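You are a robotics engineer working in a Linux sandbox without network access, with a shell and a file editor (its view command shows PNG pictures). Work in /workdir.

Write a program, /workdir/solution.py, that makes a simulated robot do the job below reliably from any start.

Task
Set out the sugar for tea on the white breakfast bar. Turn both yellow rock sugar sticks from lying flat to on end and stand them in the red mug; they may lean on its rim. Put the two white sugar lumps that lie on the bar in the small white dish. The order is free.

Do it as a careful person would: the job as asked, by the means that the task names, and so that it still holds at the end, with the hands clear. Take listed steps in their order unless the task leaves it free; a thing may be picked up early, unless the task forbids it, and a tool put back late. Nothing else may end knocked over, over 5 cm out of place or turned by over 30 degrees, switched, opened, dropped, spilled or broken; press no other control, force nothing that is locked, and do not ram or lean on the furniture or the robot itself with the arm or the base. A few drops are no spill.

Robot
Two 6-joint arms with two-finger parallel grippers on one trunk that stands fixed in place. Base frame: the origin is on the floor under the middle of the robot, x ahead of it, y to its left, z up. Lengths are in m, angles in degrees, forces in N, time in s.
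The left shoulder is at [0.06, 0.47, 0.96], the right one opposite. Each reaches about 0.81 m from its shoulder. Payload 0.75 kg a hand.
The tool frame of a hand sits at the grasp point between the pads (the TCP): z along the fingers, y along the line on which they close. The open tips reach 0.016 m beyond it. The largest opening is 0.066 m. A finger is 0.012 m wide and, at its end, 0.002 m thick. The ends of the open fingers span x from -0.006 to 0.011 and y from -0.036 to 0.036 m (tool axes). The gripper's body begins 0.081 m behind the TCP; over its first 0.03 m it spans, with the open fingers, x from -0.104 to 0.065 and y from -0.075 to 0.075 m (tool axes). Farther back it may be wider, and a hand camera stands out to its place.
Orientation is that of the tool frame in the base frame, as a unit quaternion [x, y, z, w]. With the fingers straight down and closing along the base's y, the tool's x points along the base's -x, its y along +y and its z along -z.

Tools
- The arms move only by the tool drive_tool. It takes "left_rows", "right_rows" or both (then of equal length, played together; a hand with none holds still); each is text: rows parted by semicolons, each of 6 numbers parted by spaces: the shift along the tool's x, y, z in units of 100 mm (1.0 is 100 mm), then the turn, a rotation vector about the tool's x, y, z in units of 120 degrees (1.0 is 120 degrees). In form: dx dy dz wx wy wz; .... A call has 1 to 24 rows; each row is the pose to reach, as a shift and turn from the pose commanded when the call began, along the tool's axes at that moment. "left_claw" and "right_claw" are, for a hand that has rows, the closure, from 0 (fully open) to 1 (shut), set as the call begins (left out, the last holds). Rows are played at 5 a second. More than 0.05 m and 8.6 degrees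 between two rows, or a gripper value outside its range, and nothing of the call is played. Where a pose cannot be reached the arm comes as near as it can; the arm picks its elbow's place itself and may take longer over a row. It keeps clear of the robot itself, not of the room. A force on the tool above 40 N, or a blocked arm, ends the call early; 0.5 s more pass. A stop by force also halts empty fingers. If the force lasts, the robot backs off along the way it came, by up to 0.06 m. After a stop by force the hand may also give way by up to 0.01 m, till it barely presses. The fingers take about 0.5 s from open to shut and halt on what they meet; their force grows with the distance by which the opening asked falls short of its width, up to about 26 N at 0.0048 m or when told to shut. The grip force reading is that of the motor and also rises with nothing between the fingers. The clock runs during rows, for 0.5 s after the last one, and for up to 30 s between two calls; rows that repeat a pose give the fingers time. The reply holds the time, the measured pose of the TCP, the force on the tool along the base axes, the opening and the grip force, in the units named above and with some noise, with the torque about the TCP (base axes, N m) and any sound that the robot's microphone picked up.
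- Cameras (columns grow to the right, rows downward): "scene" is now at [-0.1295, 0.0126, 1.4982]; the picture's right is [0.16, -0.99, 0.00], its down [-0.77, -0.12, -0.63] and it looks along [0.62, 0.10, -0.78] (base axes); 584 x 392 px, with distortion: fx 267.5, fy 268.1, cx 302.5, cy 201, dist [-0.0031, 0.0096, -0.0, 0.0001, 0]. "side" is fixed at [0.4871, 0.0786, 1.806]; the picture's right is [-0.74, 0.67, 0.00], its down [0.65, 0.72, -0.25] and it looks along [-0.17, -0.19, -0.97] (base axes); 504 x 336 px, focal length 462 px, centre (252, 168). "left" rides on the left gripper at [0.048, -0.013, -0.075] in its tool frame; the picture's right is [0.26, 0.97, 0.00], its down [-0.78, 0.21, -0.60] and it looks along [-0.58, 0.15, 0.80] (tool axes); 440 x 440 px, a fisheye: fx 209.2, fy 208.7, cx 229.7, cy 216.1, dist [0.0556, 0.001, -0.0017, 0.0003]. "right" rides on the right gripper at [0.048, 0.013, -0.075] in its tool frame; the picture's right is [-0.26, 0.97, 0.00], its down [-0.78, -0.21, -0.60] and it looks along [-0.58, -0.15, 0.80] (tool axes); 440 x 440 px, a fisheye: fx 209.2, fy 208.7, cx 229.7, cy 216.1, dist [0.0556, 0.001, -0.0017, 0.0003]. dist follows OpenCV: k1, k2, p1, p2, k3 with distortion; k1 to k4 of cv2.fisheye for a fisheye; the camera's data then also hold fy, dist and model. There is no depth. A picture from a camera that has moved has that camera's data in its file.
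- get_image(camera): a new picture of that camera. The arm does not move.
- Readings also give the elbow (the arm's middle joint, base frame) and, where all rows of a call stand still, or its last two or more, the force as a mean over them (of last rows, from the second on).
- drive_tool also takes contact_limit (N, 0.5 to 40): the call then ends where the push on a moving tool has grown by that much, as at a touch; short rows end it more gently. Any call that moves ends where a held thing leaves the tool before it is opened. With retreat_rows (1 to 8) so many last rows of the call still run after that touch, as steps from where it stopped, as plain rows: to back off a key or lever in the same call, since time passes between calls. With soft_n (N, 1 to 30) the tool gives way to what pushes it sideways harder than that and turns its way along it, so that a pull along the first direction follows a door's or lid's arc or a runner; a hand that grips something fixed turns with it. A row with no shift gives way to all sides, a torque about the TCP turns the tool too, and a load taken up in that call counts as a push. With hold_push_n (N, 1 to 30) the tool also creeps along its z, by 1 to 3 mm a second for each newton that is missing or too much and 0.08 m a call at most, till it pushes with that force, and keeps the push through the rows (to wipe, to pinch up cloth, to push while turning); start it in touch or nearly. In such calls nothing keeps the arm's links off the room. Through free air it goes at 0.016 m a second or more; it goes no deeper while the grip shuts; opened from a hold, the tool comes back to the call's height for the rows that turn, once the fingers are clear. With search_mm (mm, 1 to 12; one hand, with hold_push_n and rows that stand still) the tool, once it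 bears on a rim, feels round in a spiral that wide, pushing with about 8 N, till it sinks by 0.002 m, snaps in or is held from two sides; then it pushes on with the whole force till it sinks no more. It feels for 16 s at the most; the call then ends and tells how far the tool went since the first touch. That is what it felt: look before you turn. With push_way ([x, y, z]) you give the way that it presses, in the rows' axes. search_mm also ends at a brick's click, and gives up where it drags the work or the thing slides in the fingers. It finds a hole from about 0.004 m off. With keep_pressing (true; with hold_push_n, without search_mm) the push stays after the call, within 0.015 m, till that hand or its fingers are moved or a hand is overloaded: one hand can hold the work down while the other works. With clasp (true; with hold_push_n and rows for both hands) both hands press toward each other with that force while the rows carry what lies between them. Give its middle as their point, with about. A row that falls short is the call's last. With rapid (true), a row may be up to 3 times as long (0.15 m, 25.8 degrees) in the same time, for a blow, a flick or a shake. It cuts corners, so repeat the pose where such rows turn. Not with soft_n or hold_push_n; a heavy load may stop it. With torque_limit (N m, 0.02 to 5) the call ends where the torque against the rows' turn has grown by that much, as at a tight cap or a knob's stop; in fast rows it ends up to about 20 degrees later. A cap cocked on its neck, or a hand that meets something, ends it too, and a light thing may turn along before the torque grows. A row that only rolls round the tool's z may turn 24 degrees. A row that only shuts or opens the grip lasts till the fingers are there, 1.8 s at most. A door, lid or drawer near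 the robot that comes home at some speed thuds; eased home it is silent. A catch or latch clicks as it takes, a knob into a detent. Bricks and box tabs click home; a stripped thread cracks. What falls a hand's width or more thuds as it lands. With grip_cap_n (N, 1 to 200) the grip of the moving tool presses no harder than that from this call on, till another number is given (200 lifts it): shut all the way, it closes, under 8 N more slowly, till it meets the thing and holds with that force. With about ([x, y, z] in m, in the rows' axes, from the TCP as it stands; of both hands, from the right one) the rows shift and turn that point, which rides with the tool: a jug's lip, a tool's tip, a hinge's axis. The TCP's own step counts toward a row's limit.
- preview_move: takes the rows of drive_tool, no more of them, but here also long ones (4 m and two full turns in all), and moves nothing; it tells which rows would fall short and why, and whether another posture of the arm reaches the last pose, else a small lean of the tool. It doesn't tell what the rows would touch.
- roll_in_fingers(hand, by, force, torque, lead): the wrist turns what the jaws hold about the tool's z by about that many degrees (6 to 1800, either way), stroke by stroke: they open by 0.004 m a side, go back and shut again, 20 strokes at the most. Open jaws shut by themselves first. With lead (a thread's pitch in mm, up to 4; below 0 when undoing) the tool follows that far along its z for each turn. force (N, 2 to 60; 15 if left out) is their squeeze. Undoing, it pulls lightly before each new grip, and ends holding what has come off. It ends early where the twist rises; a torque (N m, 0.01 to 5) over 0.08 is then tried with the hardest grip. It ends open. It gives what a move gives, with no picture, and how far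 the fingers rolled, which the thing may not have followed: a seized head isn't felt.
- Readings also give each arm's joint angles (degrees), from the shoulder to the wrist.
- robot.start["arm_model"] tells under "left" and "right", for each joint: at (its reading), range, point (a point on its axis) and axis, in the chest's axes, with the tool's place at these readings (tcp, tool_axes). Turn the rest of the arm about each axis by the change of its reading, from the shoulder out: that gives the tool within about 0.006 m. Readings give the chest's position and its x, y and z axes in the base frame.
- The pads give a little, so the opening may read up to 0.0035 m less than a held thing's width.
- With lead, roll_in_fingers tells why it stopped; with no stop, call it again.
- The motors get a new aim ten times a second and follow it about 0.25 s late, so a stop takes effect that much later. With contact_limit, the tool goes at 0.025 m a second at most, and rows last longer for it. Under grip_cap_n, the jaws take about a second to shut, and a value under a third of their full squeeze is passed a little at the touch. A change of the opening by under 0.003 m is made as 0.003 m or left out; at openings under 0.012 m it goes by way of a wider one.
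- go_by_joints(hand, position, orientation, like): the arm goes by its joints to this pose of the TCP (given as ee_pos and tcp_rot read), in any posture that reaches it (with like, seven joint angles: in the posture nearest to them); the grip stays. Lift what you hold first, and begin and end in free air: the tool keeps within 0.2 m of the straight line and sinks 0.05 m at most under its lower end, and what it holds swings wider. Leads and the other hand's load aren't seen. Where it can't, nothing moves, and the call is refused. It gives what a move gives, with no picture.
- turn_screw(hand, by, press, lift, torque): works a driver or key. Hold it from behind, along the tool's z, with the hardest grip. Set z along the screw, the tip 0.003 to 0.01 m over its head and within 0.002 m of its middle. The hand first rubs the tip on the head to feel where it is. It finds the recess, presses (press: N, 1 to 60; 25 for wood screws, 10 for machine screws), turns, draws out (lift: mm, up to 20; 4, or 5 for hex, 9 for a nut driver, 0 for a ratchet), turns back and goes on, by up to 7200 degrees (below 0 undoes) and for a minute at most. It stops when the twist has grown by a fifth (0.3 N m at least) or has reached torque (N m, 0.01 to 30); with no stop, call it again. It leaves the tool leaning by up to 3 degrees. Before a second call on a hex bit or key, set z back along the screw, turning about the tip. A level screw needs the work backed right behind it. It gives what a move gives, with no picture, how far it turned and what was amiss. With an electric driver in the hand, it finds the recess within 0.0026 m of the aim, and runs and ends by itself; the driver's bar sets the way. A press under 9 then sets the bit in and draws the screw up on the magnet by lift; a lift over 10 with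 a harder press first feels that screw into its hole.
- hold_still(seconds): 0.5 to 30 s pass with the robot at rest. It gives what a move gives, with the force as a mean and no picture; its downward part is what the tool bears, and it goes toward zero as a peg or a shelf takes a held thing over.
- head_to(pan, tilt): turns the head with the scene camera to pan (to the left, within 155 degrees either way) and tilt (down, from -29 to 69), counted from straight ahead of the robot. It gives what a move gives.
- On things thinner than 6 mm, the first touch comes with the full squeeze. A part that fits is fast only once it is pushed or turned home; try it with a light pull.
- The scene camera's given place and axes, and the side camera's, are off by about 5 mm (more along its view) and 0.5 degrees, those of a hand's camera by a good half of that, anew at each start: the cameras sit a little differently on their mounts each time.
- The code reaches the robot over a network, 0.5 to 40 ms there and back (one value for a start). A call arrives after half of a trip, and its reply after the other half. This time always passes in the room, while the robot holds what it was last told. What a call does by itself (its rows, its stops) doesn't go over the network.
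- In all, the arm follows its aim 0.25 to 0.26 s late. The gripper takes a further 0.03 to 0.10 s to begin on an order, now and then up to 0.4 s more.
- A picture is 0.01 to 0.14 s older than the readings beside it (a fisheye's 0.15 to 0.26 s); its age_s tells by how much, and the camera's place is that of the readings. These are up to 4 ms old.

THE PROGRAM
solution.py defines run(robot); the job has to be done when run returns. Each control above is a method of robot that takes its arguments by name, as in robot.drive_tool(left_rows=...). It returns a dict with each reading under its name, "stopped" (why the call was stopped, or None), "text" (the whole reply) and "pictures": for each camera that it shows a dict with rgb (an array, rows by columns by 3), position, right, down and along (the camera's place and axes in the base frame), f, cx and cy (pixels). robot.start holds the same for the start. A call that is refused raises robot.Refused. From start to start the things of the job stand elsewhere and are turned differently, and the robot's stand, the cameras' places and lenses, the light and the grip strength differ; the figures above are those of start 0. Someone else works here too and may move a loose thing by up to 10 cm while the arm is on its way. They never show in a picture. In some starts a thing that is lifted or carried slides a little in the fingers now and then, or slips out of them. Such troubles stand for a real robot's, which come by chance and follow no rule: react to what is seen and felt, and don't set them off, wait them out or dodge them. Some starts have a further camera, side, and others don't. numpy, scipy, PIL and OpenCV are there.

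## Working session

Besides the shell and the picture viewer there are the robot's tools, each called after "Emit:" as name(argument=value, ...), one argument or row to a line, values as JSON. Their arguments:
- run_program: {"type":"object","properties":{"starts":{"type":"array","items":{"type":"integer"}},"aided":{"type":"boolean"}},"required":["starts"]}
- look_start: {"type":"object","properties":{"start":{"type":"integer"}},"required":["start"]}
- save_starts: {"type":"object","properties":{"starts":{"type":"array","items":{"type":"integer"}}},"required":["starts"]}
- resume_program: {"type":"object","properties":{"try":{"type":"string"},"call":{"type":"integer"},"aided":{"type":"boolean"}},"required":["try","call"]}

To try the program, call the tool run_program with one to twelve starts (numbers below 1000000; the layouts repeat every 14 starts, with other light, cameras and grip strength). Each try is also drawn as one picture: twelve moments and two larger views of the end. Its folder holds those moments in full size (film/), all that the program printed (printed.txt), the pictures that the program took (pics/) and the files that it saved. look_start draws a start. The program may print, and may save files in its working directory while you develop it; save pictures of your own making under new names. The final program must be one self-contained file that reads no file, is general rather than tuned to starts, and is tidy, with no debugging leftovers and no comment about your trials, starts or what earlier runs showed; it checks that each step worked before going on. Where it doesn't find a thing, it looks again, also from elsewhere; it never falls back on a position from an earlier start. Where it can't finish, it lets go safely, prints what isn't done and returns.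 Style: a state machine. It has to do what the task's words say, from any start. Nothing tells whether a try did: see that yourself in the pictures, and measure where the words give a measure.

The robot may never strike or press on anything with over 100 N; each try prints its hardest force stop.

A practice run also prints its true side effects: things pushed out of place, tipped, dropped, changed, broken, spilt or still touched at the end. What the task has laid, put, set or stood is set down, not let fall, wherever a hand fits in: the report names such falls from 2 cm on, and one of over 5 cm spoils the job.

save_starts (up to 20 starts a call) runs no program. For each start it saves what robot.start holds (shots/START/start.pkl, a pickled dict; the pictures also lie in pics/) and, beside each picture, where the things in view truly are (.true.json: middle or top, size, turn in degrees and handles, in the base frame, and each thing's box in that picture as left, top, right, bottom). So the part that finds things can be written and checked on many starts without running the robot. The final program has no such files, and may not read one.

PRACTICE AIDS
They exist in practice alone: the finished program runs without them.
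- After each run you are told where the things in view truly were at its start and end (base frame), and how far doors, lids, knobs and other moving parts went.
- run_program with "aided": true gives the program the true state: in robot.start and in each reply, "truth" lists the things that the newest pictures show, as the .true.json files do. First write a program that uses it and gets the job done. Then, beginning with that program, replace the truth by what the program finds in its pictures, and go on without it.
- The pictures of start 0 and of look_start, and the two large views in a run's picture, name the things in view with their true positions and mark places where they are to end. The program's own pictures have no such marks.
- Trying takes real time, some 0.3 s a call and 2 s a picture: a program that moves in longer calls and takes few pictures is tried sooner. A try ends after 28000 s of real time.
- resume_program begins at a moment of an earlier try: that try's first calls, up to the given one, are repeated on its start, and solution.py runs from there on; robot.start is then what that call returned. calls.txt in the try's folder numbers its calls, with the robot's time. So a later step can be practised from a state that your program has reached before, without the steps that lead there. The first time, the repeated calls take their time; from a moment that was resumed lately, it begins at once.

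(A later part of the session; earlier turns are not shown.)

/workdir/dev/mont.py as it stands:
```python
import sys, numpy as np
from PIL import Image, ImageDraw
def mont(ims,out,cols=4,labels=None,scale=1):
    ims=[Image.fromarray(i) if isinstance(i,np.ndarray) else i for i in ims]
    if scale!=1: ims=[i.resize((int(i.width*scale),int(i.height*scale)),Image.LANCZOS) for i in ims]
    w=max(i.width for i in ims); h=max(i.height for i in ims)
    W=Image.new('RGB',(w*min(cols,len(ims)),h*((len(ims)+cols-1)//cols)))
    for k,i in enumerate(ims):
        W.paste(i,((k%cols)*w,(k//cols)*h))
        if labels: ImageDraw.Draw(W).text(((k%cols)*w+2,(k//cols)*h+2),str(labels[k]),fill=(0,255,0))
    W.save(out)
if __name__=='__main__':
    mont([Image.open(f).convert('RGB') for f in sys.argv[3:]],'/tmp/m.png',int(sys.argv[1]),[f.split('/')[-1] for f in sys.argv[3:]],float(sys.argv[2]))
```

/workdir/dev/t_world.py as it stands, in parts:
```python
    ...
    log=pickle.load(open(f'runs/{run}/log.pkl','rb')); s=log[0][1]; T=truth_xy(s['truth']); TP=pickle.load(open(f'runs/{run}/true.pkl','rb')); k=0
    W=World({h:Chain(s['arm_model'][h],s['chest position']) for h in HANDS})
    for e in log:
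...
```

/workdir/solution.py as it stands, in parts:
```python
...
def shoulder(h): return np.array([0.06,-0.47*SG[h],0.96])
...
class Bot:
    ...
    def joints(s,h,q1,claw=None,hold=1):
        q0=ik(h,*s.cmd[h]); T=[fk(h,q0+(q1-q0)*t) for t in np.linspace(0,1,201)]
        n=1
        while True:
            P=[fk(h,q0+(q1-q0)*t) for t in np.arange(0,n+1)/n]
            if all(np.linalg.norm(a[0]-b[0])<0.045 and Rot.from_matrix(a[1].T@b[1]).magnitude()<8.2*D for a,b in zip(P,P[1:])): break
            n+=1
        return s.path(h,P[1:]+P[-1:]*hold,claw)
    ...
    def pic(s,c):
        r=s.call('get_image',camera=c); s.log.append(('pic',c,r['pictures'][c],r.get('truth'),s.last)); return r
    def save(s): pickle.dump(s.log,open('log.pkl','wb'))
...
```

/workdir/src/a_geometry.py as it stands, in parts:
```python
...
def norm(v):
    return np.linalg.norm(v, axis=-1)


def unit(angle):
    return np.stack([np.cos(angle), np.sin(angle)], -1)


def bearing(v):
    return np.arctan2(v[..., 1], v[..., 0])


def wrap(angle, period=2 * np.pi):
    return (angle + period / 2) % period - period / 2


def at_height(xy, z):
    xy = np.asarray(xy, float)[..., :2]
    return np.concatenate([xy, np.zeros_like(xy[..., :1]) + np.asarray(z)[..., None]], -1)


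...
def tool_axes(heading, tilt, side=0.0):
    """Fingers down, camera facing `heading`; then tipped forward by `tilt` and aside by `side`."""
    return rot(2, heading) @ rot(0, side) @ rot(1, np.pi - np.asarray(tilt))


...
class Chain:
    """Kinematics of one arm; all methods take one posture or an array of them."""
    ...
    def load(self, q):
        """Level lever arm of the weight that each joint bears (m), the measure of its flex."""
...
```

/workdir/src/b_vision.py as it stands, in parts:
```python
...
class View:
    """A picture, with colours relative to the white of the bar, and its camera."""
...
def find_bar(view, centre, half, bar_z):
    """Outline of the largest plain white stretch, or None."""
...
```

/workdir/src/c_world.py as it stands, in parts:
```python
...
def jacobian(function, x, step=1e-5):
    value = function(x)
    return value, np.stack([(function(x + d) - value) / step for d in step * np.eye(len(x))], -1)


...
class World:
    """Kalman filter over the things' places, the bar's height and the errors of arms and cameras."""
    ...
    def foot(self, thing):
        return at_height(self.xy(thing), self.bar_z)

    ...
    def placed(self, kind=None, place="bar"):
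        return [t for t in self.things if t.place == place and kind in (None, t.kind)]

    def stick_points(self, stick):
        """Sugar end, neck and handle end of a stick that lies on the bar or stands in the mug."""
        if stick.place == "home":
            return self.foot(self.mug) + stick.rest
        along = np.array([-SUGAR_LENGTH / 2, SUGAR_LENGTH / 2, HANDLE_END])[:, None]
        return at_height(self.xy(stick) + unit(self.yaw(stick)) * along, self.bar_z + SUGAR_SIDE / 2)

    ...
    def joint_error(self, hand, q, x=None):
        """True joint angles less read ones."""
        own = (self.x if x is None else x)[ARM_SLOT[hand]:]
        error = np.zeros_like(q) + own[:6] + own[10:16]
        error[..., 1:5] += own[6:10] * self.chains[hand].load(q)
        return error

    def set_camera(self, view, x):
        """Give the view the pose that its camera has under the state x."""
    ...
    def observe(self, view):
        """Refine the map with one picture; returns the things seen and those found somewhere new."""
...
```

```bash
cd /workdir; cat > src/d_arm.py <<'EOF'

# ---------------------------------------------------------------- the arms

BRISK, EASY, SLOW = (0.03, 6 * DEG), (0.018, 5 * DEG), (0.006, 2 * DEG)  # shift and turn of one row
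FRICTION = np.array([0.12, 0.9, 0.3, 0.15, 0.15, 0.15]) * DEG  # how far each joint trails its command
SHOULDER_SAG, SHOULDER_BALANCE = 4.0 * DEG, 0.33  # per metre of lever arm, and the lever with none


class Halted(Exception):
    """A move ended before its last row."""


def turn_between(a, b):
    return Rotation.from_matrix(b @ np.swapaxes(a, -1, -2)).as_rotvec()


class Arm:
    """Moves one arm. Postures and poses passed in and out are true ones, as the map reckons them."""

    def __init__(self, robot, world, hand):
        self.robot, self.world, self.hand, self.chain = robot, world, hand, world.chains[hand]
        self.take(robot.start)
        self.command = self.read_pose
        self.way, self.trim = np.zeros(6), np.zeros(6)

    def take(self, reply):
        def reading(name):
            return np.array(reply[f"{self.hand}_{name}"], float)

        self.read_pose = reading("ee_pos"), Rotation.from_quat(reading("tcp_rot")).as_matrix()
        coarse = np.delete(reading("joint angles"), 2) * DEG
        fine = self.chain.joints(*self.read_pose, coarse)
        self.read = fine if np.abs(fine - coarse).max() < 3 * DEG else coarse
        self.opening = float(reading("grip_width"))

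    @property
    def posture(self):
        return self.read + self.world.joint_error(self.hand, self.read)

    @property
    def pose(self):
        return self.chain.pose(self.posture)

    def picture(self):
        picture = self.robot.get_image(camera=self.hand)["pictures"][self.hand]
        return View(picture, self.hand, self.read, self.read_pose, self.opening)

    def play(self, poses, **options):
        """Send commanded poses as rows. After a stop the command is set anew and Halted raised."""
        for first in range(0, len(poses), 24):
            (pos, axes), part = self.command, poses[first:first + 24]
            rows = [np.r_[(p - pos) @ axes * 10, turn_between(axes, a) @ axes / (120 * DEG)] for p, a in part]
            text = ";".join(" ".join(f"{value:.5f}" for value in row) for row in rows)
            reply = self.robot.drive_tool(**{f"{self.hand}_rows": text}, **options)
            self.take(reply)
            self.command = part[-1]
            if reply["stopped"]:
                self.resume()
                raise Halted(reply["stopped"])

    def resume(self):
        self.command = pos, axes = self.read_pose
        self.way[:] = 0
        self.take(self.robot.go_by_joints(hand=self.hand, position=pos.tolist(), like=np.insert(
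            self.read / DEG, 2, 0).tolist(), orientation=Rotation.from_matrix(axes).as_quat().tolist()))

    def aim(self, posture):
        """The command that brings the joints to rest at this posture, given the way they last moved."""
        command = posture - self.world.joint_error(self.hand, posture) + self.trim + FRICTION * self.way
        command[1] -= SHOULDER_SAG * (self.chain.load(posture)[0] - SHOULDER_BALANCE)
        return self.chain.pose(command)

    def claw(self, opening):
        return {} if opening is None else {f"{self.hand}_claw": float(np.clip(1 - opening / MAX_OPENING, 0, 1))}

    def follow(self, path, pace, opening=None, rest=2):
        """Run through a dense path of postures, easing in and out, and come to rest."""
        pos, axes = self.chain.pose(path)
        steps = np.max([norm(np.diff(pos, axis=0)) / pace[0], norm(turn_between(axes[:-1], axes[1:])) / pace[1],
                        np.abs(np.diff(path, axis=0)).max(1) / (1.5 * pace[1])], 0)
        length = np.r_[0, np.cumsum(steps + 1e-9)]
        count = int(length[-1] + 2.3)
        speed = np.minimum(np.minimum(np.arange(count) + 1, count - np.arange(count)) * 0.35, 1)
        poses, last = [], path[0]
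        for station in np.cumsum(speed) / speed.sum() * length[-1]:
            posture = np.array([np.interp(station, length, column) for column in path.T])
            self.way = np.clip(self.way + (posture - last) / (0.25 * DEG), -1, 1)
            poses.append(self.aim(posture))
            last = posture
        self.play(poses + poses[-1:] * rest, **self.claw(opening))
        if rest:
            self.trim = np.clip(self.trim + 0.6 * (path[-1] - self.posture), -DEG, DEG)

    def settle(self, pos, axes, within=0.0012):
        """Take out what is left of the error, sparing the shoulder, which sticks; returns the rest."""
        for _ in range(4):
            now = self.pose
            if norm(now[0] - pos) < within:
                break

            def error(q):
                there = self.chain.pose(q)
                return np.r_[(there[0] - pos) / 0.0005, turn_between(axes, there[1]) / DEG]

            r, slope = jacobian(error, self.posture)
            reluctance = np.diag(1 / (np.array([3, 0.25, 1, 2, 2, 3]) * DEG) ** 2)
            change = -np.linalg.solve(slope.T @ slope + reluctance, slope.T @ r)
            way = np.where(np.abs(change) > 0.2 * FRICTION, np.sign(change), self.way)
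            command = self.chain.joints(*self.command, self.read) + change + 0.7 * FRICTION * (way - self.way)
            self.way = way
            self.play([self.chain.pose(command)] * 2)
        return norm(self.pose[0] - pos)

    def grip(self, opening, rows=3, **options):
        self.play([self.command] * rows, **self.claw(opening), **options)
EOF
cat > dev/wrap.py <<'EOF'


# ---- development only
import pickle as _pickle, time as _time, traceback as _tb
np.set_printoptions(precision=1, suppress=True, linewidth=220)
class _Spy:
    def __init__(s, robot):
        s._r = robot; s.start = robot.start; s.Refused = robot.Refused; s.log = [('start', {}, dict(robot.start))]; s.n = 0; s.t = 0
    def __getattr__(s, name):
        f = getattr(s._r, name)
        def call(**k):
            s.n += 1
            r = f(**k); s.log.append((name, k, r)); s.t = r.get('time', s.t)
            if r.get('stopped'): print('   !! call', s.n, name, 'STOPPED', r['stopped'])
            if 'short' in r.get('text', ''): print('   !! call', s.n, [l for l in r['text'].split('\n') if 'short' in l])
            return r
        return call
_run = run
def run(robot):
    global SPY
    SPY = _Spy(robot)
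    try: _run(SPY)
    except Exception: print(_tb.format_exc())
    finally: _pickle.dump(SPY.log, open('log.pkl', 'wb'))
EOF
cat > dev/exp4.py <<'EOF'

def run(robot):
    s=robot.start; W=World({h:Chain(s['arm_model'][h],s['chest position']) for h in HANDS}); A={h:Arm(robot,W,h) for h in HANDS}
    def jm(a,p,R,pace=BRISK,**k):
        q=a.chain.joints(np.array(p,float),R); assert np.isfinite(q).all(),(p,)
        a.follow(np.linspace(a.posture,q,40),pace,**k); print(SPY.n,'jm',(a.pose[0]-p)*1000,(a.posture-q)/DEG,'q',q/DEG)
    def lm(a,p,R,pace=SLOW,**k):
        p0,R0=a.pose; t=np.linspace(0,1,20)[:,None]
        path=a.chain.joints(p0+(p-p0)*t,Rotation.from_rotvec(turn_between(R0,R)*t).as_matrix()@R0,a.posture); assert np.isfinite(path).all()
        a.follow(path,pace,**k); print(SPY.n,'lm',(a.pose[0]-p)*1000,(a.posture-path[-1])/DEG)
    def st(a,p,R):
        n=SPY.n; a.settle(p,R); print(SPY.n,'settle',SPY.n-n,(a.pose[0]-p)*1000,turn_between(R,a.pose[1])/DEG)
    def look(a):
        v=a.picture(); W.set_camera(v,W.x); b=v.pos.copy(); seen,moved=W.observe(v)
        print(SPY.n,'look',''.join(t.kind[0] if t in seen else '-' for t in W.things),[t.kind for t in moved],(v.pos-b)*1000)
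    def scene():
        v=View(robot.get_image(camera='scene')['pictures']['scene'])
        if W.outline is None: W.outline=find_bar(v,WORK_CENTRE,WORK_HALF+0.1,W.bar_z)
        W.observe(v); print([(t.kind,t.place,(W.xy(t)*1000).round()) for t in W.things])
    for h,y in (('left',1),('right',-1)): jm(A[h],[0.25,0.5*y,1.15],tool_axes(0,0),rest=0)
    robot.head_to(pan=0,tilt=45); scene()
    a=A['right']
    jm(a,[0.44,-0.1,1.08],tool_axes(0.5,0)); look(a)
    # lump
    L=min(W.placed('lump'),key=lambda t:norm(W.xy(t)-a.chain.shoulder[:2]))
    def lump_pose(t):
        az=bearing(W.xy(t)-a.chain.shoulder[:2]); R=tool_axes(az+wrap(W.yaw(t)-az,np.pi/2),0)
        return W.foot(t)+UP*0.002-R@[PAD_X,0,TIP_Z],R
    p,R=lump_pose(L); jm(a,p+UP*0.07,R); look(a)
    p,R=lump_pose(L); lm(a,p+UP*0.025,R,EASY,opening=0.036); look(a)
    p,R=lump_pose(L); lm(a,p,R); st(a,p,R); a.picture()
    a.grip(0,rows=5,grip_cap_n=12); print('opening',a.opening*1000); a.picture(); L.place='hand'
    lm(a,p+UP*0.045,R,EASY); a.picture(); print('opening',a.opening*1000)
    az=bearing(W.xy(W.dish)-a.chain.shoulder[:2])
    for tilt in range(0,60,5):
        R=tool_axes(az,tilt*DEG); p=W.foot(W.dish)+UP*(DISH_FLOOR+0.0075+0.003)+at_height(unit(az)*0.011,0)-R@[PAD_X,0,TIP_Z-0.0055]
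        q=a.chain.joints(p+UP*0.045,R)
        if np.isfinite(q).all() and q[2]>38*DEG: break
    print('tilt',tilt); lm(a,p+UP*0.045,R,EASY); look(a)
    p=W.foot(W.dish)+UP*(DISH_FLOOR+0.0075+0.003)+at_height(unit(az)*0.011,0)-R@[PAD_X,0,TIP_Z-0.0055]
    lm(a,p,R); st(a,p,R); a.picture(); a.grip(0.028); a.picture(); lm(a,p+UP*0.06,R,EASY); a.picture(); print('aimed',unit(az)*11)
    a.grip(0.066); a.picture(); lm(a,p+UP*0.1-at_height(unit(az)*0.06,0),R,EASY); a.picture(); L.place='gone'
    # sticks
    for k,S in enumerate(sorted(W.placed('stick'),key=lambda t:-np.cos(W.yaw(t)-bearing(W.xy(t)-a.chain.shoulder[:2])))):
        g=(25,15)[k]*DEG
        def stick_pose(t):
            R=tool_axes(W.yaw(t),-g); c=at_height(W.xy(t)+unit(W.yaw(t))*(0.1-SUGAR_LENGTH/2),W.bar_z+0.008)
            return c-R@[PAD_X,0,TIP_Z-0.0045],R
        p,R=stick_pose(S); jm(a,p+UP*0.12,R,opening=0.066); look(a)
        p,R=stick_pose(S); lm(a,p+UP*0.03,R,EASY,opening=0.026); look(a)
        p,R=stick_pose(S); lm(a,p,R); st(a,p,R); a.picture()
        pts=(W.stick_points(S)-a.pose[0])@a.pose[1]; print('in hand',pts*1000)
        a.grip(0,rows=5,grip_cap_n=200); print('opening',a.opening*1000); a.picture(); S.place='hand'
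        lm(a,p+UP*0.06,R,EASY); a.picture()
        az=bearing(W.xy(W.mug)-a.chain.shoulder[:2]); lean=(12,4)[k]*DEG; R=tool_axes(az,np.pi/2-g-lean)
        def put(): return W.foot(W.mug)+UP*(MUG_FLOOR+0.003)+at_height(unit(az)*(0.0,-0.018)[k],0)-R@(pts[0]*[1,0,1])
        p=put(); jm(a,p+UP*0.105-at_height(unit(az)*0.08,0),R,EASY); look(a); scene()
        p=put(); lm(a,p+UP*0.1,R,EASY); look(a)
        p=put(); lm(a,p+UP*0.04,R); look(a)
        p=put(); lm(a,p,R); st(a,p,R); a.picture(); robot.get_image(camera='side'); a.grip(0.02,rows=5); a.picture()
        lm(a,p-R[:,2]*0.06,R,EASY); a.picture(); a.grip(0.066); a.picture(); robot.get_image(camera='side'); S.place='gone'
        lm(a,p-R[:,2]*0.1+UP*0.05,R,EASY); a.picture()
    jm(a,[0.25,-0.5,1.15],tool_axes(0,0),rest=0); scene()
EOF
cat src/[a-d]_*.py dev/exp4.py dev/wrap.py > solution.py; python3 -c "import ast;ast.parse(open('solution.py').read())"
```

```text
(no output)
```

Emit:
run_program(
  starts=[13],
  aided=true,
)

```text
start 13: the program ran to its end; ended at 9 s after 4 calls; force stops 0; side effects: none; picture: runs/009_start13/film.png
truly, at the start (base frame, m): rock sugar stick middle [0.416, -0.23, 0.903], turned -158.0 degrees; mug top [0.538, -0.287, 0.901], turned 5.0 degrees; rock sugar stick middle [0.438, -0.11, 0.903], turned 84.0 degrees; sugar lump middle [0.392, 0.104, 0.902], turned -128.0 degrees; ground walnut dish middle [0.486, 0.098, 0.911], turned -57.0 degrees; sugar lump middle [0.45, -0.007, 0.902], turned -59.0 degrees; mug middle [0.557, -0.285, 0.938], turned 5.0 degrees
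truly, at the end (base frame, m): rock sugar stick middle [0.416, -0.23, 0.903], turned -158.0 degrees; mug top [0.538, -0.287, 0.901], turned 5.0 degrees; rock sugar stick middle [0.438, -0.11, 0.903], turned 84.0 degrees; sugar lump middle [0.392, 0.104, 0.902], turned -128.0 degrees; ground walnut dish middle [0.486, 0.098, 0.911], turned -57.0 degrees; sugar lump middle [0.45, -0.007, 0.902], turned -59.0 degrees; mug middle [0.557, -0.285, 0.938], turned 5.0 degrees
1 jm [-0.3  2.4 -3. ] [-2.1  0.1  0.6  1.4 -0.3 -1.5] q [ -9.  -28.6  99.6   0.  109.   -9. ]
2 jm [ 0.  -0.1 -0.5] [-0.9 -0.   0.1  0.9 -0.1 -0.6] q [ -8.9 -28.6  99.6   0.  109.   -8.9]
[('mug', 'bar', array([ 524., -281.])), ('dish', 'bar', array([473.,  97.])), ('lump', 'bar', array([380., 105.])), ('lump', 'bar', array([438.,  -6.])), ('stick', 'bar', array([ 419., -260.])), ('stick', 'bar', array([ 391., -103.]))]
Traceback (most recent call last):
  File "solution.py", line 1060, in run
    try: _run(SPY)
         ~~~~^^^^^
  File "solution.py", line 998, in run
    jm(a,[0.44,-0.1,1.08],tool_axes(0.5,0)); look(a)
    ~~^^^^^^^^^^^^^^^^^^^^^^^^^^^^^^^^^^^^^
  File "solution.py", line 980, in jm
    q=a.chain.joints(np.array(p,float),R); assert np.isfinite(q).all(),(p,)
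                                                  ~~~~~~~~~~~~~~~~~~^^
AssertionError: ([0.44, -0.1, 1.08],)
```

```bash
cd /workdir; python3 - <<'EOF'
p='dev/exp4.py'; s=open(p).read()
s=s.replace("""    a=A['right']
    jm(a,[0.44,-0.1,1.08],tool_axes(0.5,0)); look(a)
""","""    a=A['left']
    jm(a,[0.42,0.08,1.06],tool_axes(-0.8,0.3)); look(a)
""")
s=s.replace("""    # sticks
""","""    jm(a,[0.25,0.5,1.15],tool_axes(0,0),rest=0); a=A['right']; jm(a,[0.42,-0.18,1.06],tool_axes(0.5,0.2)); look(a)
""")
s=s.replace("g=(25,15)[k]*DEG","g=(25,10)[k]*DEG").replace("jm(a,p+UP*0.12,R,opening=0.066)","jm(a,p+UP*(0.12,0.06)[k],R,opening=0.066)").replace("lm(a,p+UP*0.06,R,EASY); a.picture()\n        az","lm(a,p+UP*0.05,R,EASY); a.picture()\n        az")
s=s.replace("for k,S in enumerate(sorted(W.placed('stick'),key=lambda t:-np.cos(W.yaw(t)-bearing(W.xy(t)-a.chain.shoulder[:2])))):","for k,S in enumerate(sorted(W.placed('stick'),key=lambda t:W.xy(t)[1])):")
open(p,'w').write(s)
EOF
cat src/[a-d]_*.py dev/exp4.py dev/wrap.py > solution.py
```

```text
(no output)
```

Emit:
run_program(
  starts=[13],
  aided=true,
)

```text
start 13: the program ran to its end; ended at 108 s after 69 calls; force stops 0; side effects: none; picture: runs/010_start13/film.png
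truly, at the start (base frame, m): rock sugar stick middle [0.416, -0.23, 0.903], turned -158.0 degrees; mug top [0.538, -0.287, 0.901], turned 5.0 degrees; rock sugar stick middle [0.438, -0.11, 0.903], turned 84.0 degrees; sugar lump middle [0.392, 0.104, 0.902], turned -128.0 degrees; ground walnut dish middle [0.486, 0.098, 0.911], turned -57.0 degrees; sugar lump middle [0.45, -0.007, 0.902], turned -59.0 degrees; mug middle [0.557, -0.285, 0.938], turned 5.0 degrees
truly, at the end (base frame, m): rock sugar stick middle [0.536, -0.286, 0.97], turned 111.0 degrees; mug top [0.538, -0.287, 0.901], turned 5.0 degrees; rock sugar stick middle [0.438, -0.11, 0.903], turned 84.0 degrees; sugar lump middle [0.497, 0.089, 0.906], turned -136.0 degrees; ground walnut dish middle [0.486, 0.098, 0.911], turned -57.0 degrees; sugar lump middle [0.45, -0.007, 0.902], turned -59.0 degrees; mug middle [0.557, -0.285, 0.938], turned 5.0 degrees
-0.2]
10 look --l--- [] [-0.  -0.  -0.4]
11 lm [-1.2  0.5  0.7] [-0.  -0.2  0.2  0.3  0.1  0.1]
12 settle 1 [-0.5  0.4 -0.6] [-0.2  0.1 -0.3]
opening 18.5
16 lm [ 0.8  1.3 -4. ] [-0.2  0.1  0.5 -0.1 -0.5 -0.1]
opening 18.5
tilt 10
18 lm [-0.8 -0.4  3.6] [ 0.  -0.2 -0.3  0.2  0.4  0.2]
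19 look -d---- [] [0.3 0.3 0.1]
20 lm [ 0.2 -0.8  2.6] [ 0.1 -0.2 -0.  -0.  -0.1  0.2]
21 settle 1 [-0.2 -0.   0.1] [-0.1 -0.3 -0.3]
25 lm [ 0.6  1.3 -3.4] [-0.  -0.   0.7 -0.3 -0.5  0. ]
aimed [ 8.2 -7.3]
29 lm [ 1.2  0.5 -4.2] [-0.1  0.2  0.4 -0.2 -0.5  0. ]
31 jm [ 1.2  2.6 -1.5] [-1.7  0.6 -0.1  1.1  0.1 -1.6] q [ -9.  -28.6  99.6   0.  109.   -9. ]
32 jm [-0.5 -1.9 -0.3] [-0.1 -0.1  0.2 -0.1  0.2 -0.2] q [39.8 12.6 74.3 -2.2 81.8 11.3]
33 look m---ss ['stick'] [-1.   0.3 -0.4]
34 jm [0.1 2.  0.2] [ 0.1  0.2 -0.4  0.2 -0.   0.2] q [ 49.7  23.   67.3 -22.3 101.3 -64. ]
35 look m---ss [] [ 1.2  0.2 -1. ]
36 lm [0.3 1.  0.4] [ 0.   0.4 -0.6  0.1  0.6 -0.1]
37 look ----s- [] [0.2 0.2 0.1]
38 lm [-0.6  1.   1.7] [ 0.1 -0.2 -0.   0.1  0.  -0.3]
42 settle 4 [-0.2  0.1  0.3] [-0.2 -0.  -0.1]
in hand [[ 93.9  -0.3  54.5]
 [ 38.7  -0.3  28.5]
 [-30.9  -0.2  -4.3]]
opening 1.8
46 lm [-1.   0.2 -3.5] [ 0.   0.2  0.3  0.2 -0.3  0.2]
49 jm [-1.3 -2.4 -0.5] [-0.5 -0.4  0.6  1.3 -0.3 -1.1] q [ 21.8 -13.9 109.4   0.   31.5  -0. ]
50 look ------ [] [ 0.2 -0.4 -0.2]
[('mug', 'bar', array([ 534., -280.])), ('dish', 'bar', array([482., 101.])), ('lump', 'gone', array([389., 107.])), ('lump', 'bar', array([447.,  -4.])), ('stick', 'hand', array([ 429., -260.])), ('stick', 'bar', array([ 400., -101.]))]
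52 lm [-0.8 -1.2 -2. ] [-0.1 -0.2  0.6 -0.  -0.4  0.1]
53 look ------ [] [ 0. -0. -0.]
54 lm [-0.1  1.6  2. ] [ 0.1  0.  -0.5  0.5  0.7 -0.7]
55 look ------ [] [ 0. -0. -0.]
56 lm [ 0.5  1.2 -0.7] [ 0.2  0.3 -0.4 -0.6  0.4  0.7]
58 settle 2 [ 0.1  0.6 -0.9] [-0.   0.3  0.1]
63 lm [-0.2 -0.5  0.4] [-0.  -0.1  0.1 -0.2 -0.2  0.4]
68 lm [-0.5 -1.  -1. ] [-0.2 -0.2  0.4  0.4 -0.4 -0.4]
Traceback (most recent call last):
  File "solution.py", line 1060, in run
    try: _run(SPY)
         ~~~~^^^^^
  File "solution.py", line 1024, in run
    p,R=stick_pose(S); jm(a,p+UP*(0.12,0.06)[k],R,opening=0.066); look(a)
                       ~~^^^^^^^^^^^^^^^^^^^^^^^^^^^^^^^^^^^^^^^
  File "solution.py", line 980, in jm
    q=a.chain.joints(np.array(p,float),R); assert np.isfinite(q).all(),(p,)
                                                  ~~~~~~~~~~~~~~~~~~^^
AssertionError: (array([ 0.5, -0.1,  1. ]),)
```

```bash
cd /workdir; head -14 runs/010_start13/printed.txt; ls runs/010_start13/pics/*.png | tr '\n' ' '; python3 dev/mont.py 4 0.9 $(ls runs/010_start13/pics/*left.png | tail -n +2)
```

```text
1 jm [-0.3  2.4 -3. ] [-2.1  0.1  0.6  1.4 -0.3 -1.5] q [ -9.  -28.6  99.6   0.  109.   -9. ]
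2 jm [ 0.2 -0.4 -0.6] [-0.9  0.   0.1  0.9 -0.1 -0.7] q [ -8.9 -28.6  99.6   0.  109.   -8.9]
[('mug', 'bar', array([ 524., -282.])), ('dish', 'bar', array([473.,  97.])), ('lump', 'bar', array([381., 104.])), ('lump', 'bar', array([439.,  -6.])), ('stick', 'bar', array([ 420., -261.])), ('stick', 'bar', array([ 392., -103.]))]
5 jm [-0.7  0.2  3.3] [-0.  -0.3 -0.1  0.2  0.1  0.4] q [47.5 23.5 59.  -0.5 80.3  1.6]
6 look -dll-s ['stick'] [-2.5 -7.3 -3.2]
7 jm [ 1.5 -0.7  1.8] [-0.1 -0.  -0.3  0.  -0.1 -0.4] q [48.1 28.1 65.  -0.  86.9  9.8]
8 look -dll-- [] [0.2 0.4 0.8]
9 lm [-0.1 -0.2  0.9] [-0.1  0.1 -0.4  0.2  0.4 -0.2]
10 look --l--- [] [-0.  -0.  -0.4]
11 lm [-1.2  0.5  0.7] [-0.  -0.2  0.2  0.3  0.1  0.1]
12 settle 1 [-0.5  0.4 -0.6] [-0.2  0.1 -0.3]
opening 18.5
16 lm [ 0.8  1.3 -4. ] [-0.2  0.1  0.5 -0.1 -0.5 -0.1]
opening 18.5
runs/010_start13/pics/000_left.png runs/010_start13/pics/000_right.png runs/010_start13/pics/000_scene.png runs/010_start13/pics/000_side.png runs/010_start13/pics/005_scene.png runs/010_start13/pics/008_left.png runs/010_start13/pics/010_left.png runs/010_start13/pics/013_left.png runs/010_start13/pics/016_left.png runs/010_start13/pics/019_left.png runs/010_start13/pics/021_left.png runs/010_start13/pics/023_left.png runs/010_start13/pics/027_left.png runs/010_start13/pics/029_left.png runs/010_start13/pics/031_left.png runs/010_start13/pics/034_left.png runs/010_start13/pics/036_left.png runs/010_start13/pics/040_right.png runs/010_start13/pics/043_right.png runs/010_start13/pics/045_right.png runs/010_start13/pics/052_right.png runs/010_start13/pics/055_right.png runs/010_start13/pics/057_right.png runs/010_start13/pics/061_right.png runs/010_start13/pics/062_scene.png runs/010_start13/pics/064_right.png runs/010_start13/pics/067_right.png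 runs/010_start13/pics/072_right.png runs/010_start13/pics/073_side.png runs/010_start13/pics/075_right.png runs/010_start13/pics/077_right.png runs/010_start13/pics/080_right.png runs/010_start13/pics/081_side.png runs/010_start13/pics/083_right.png 
```

View /tmp/m.png

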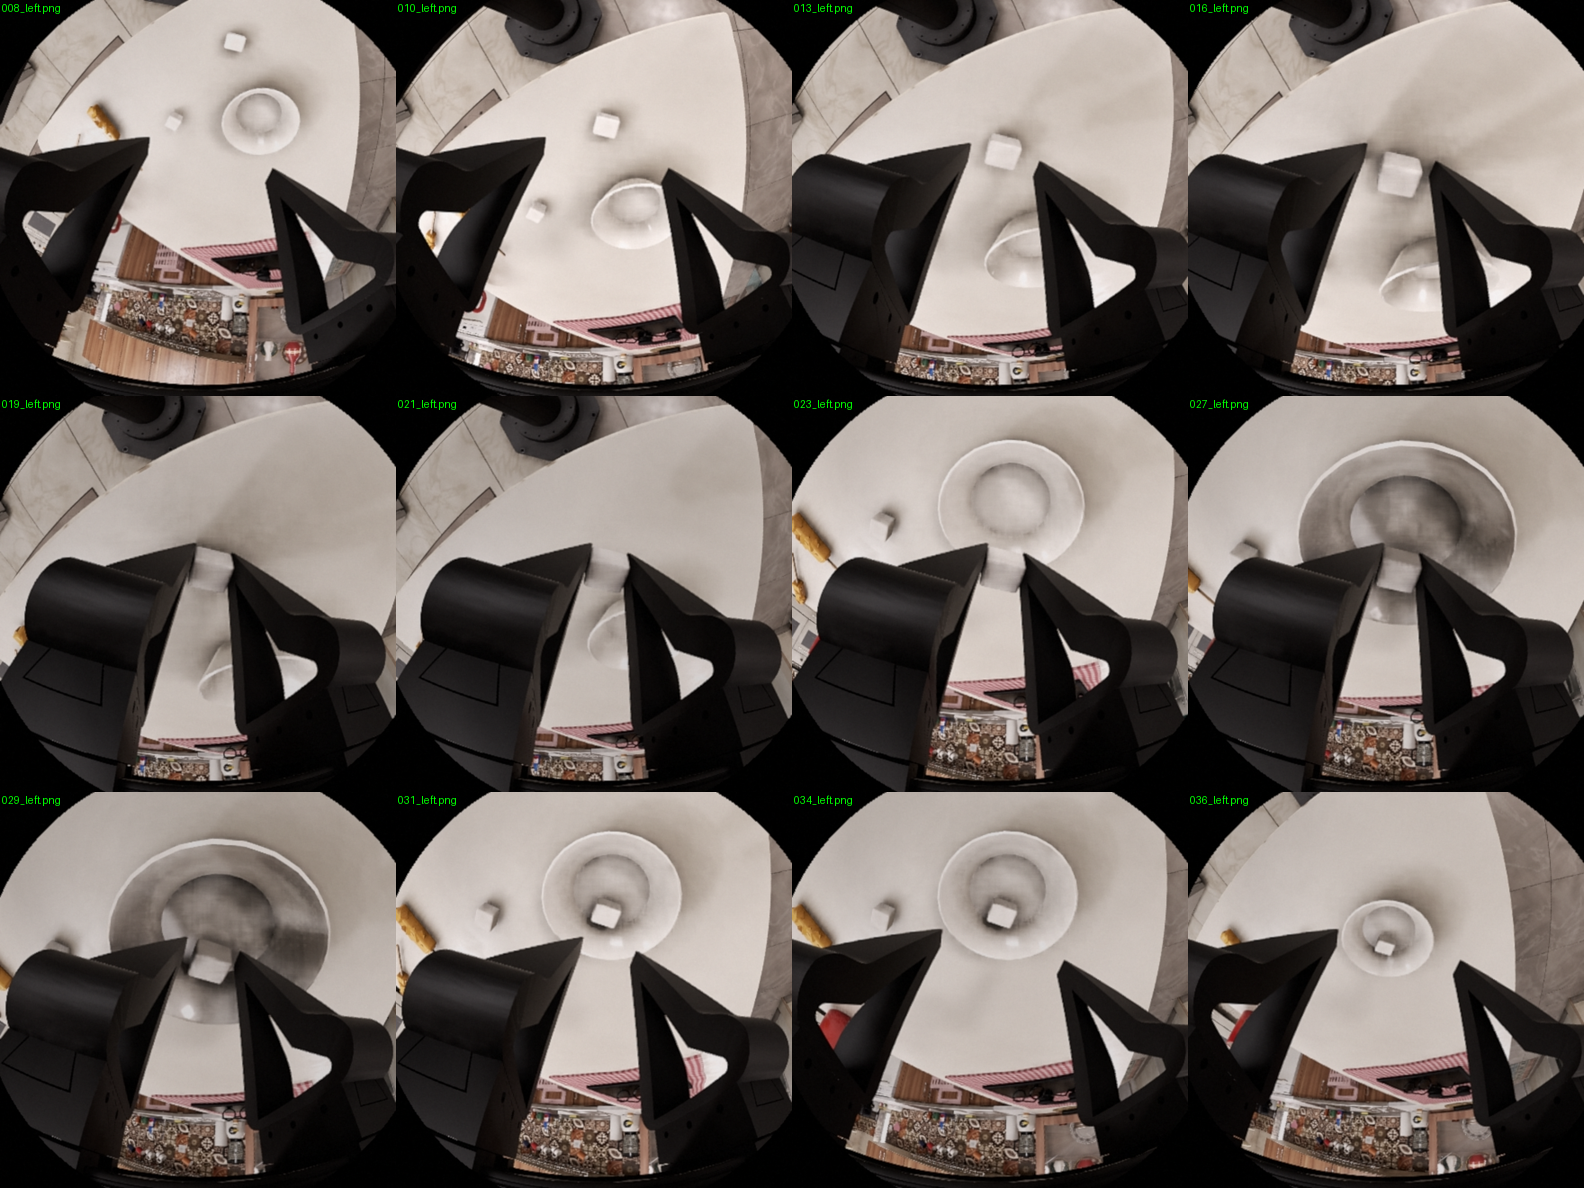

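```bash
cd /workdir; python3 dev/mont.py 4 0.9 $(ls runs/010_start13/pics/*right.png | tail -n +3)
```

```text
(no output)
```

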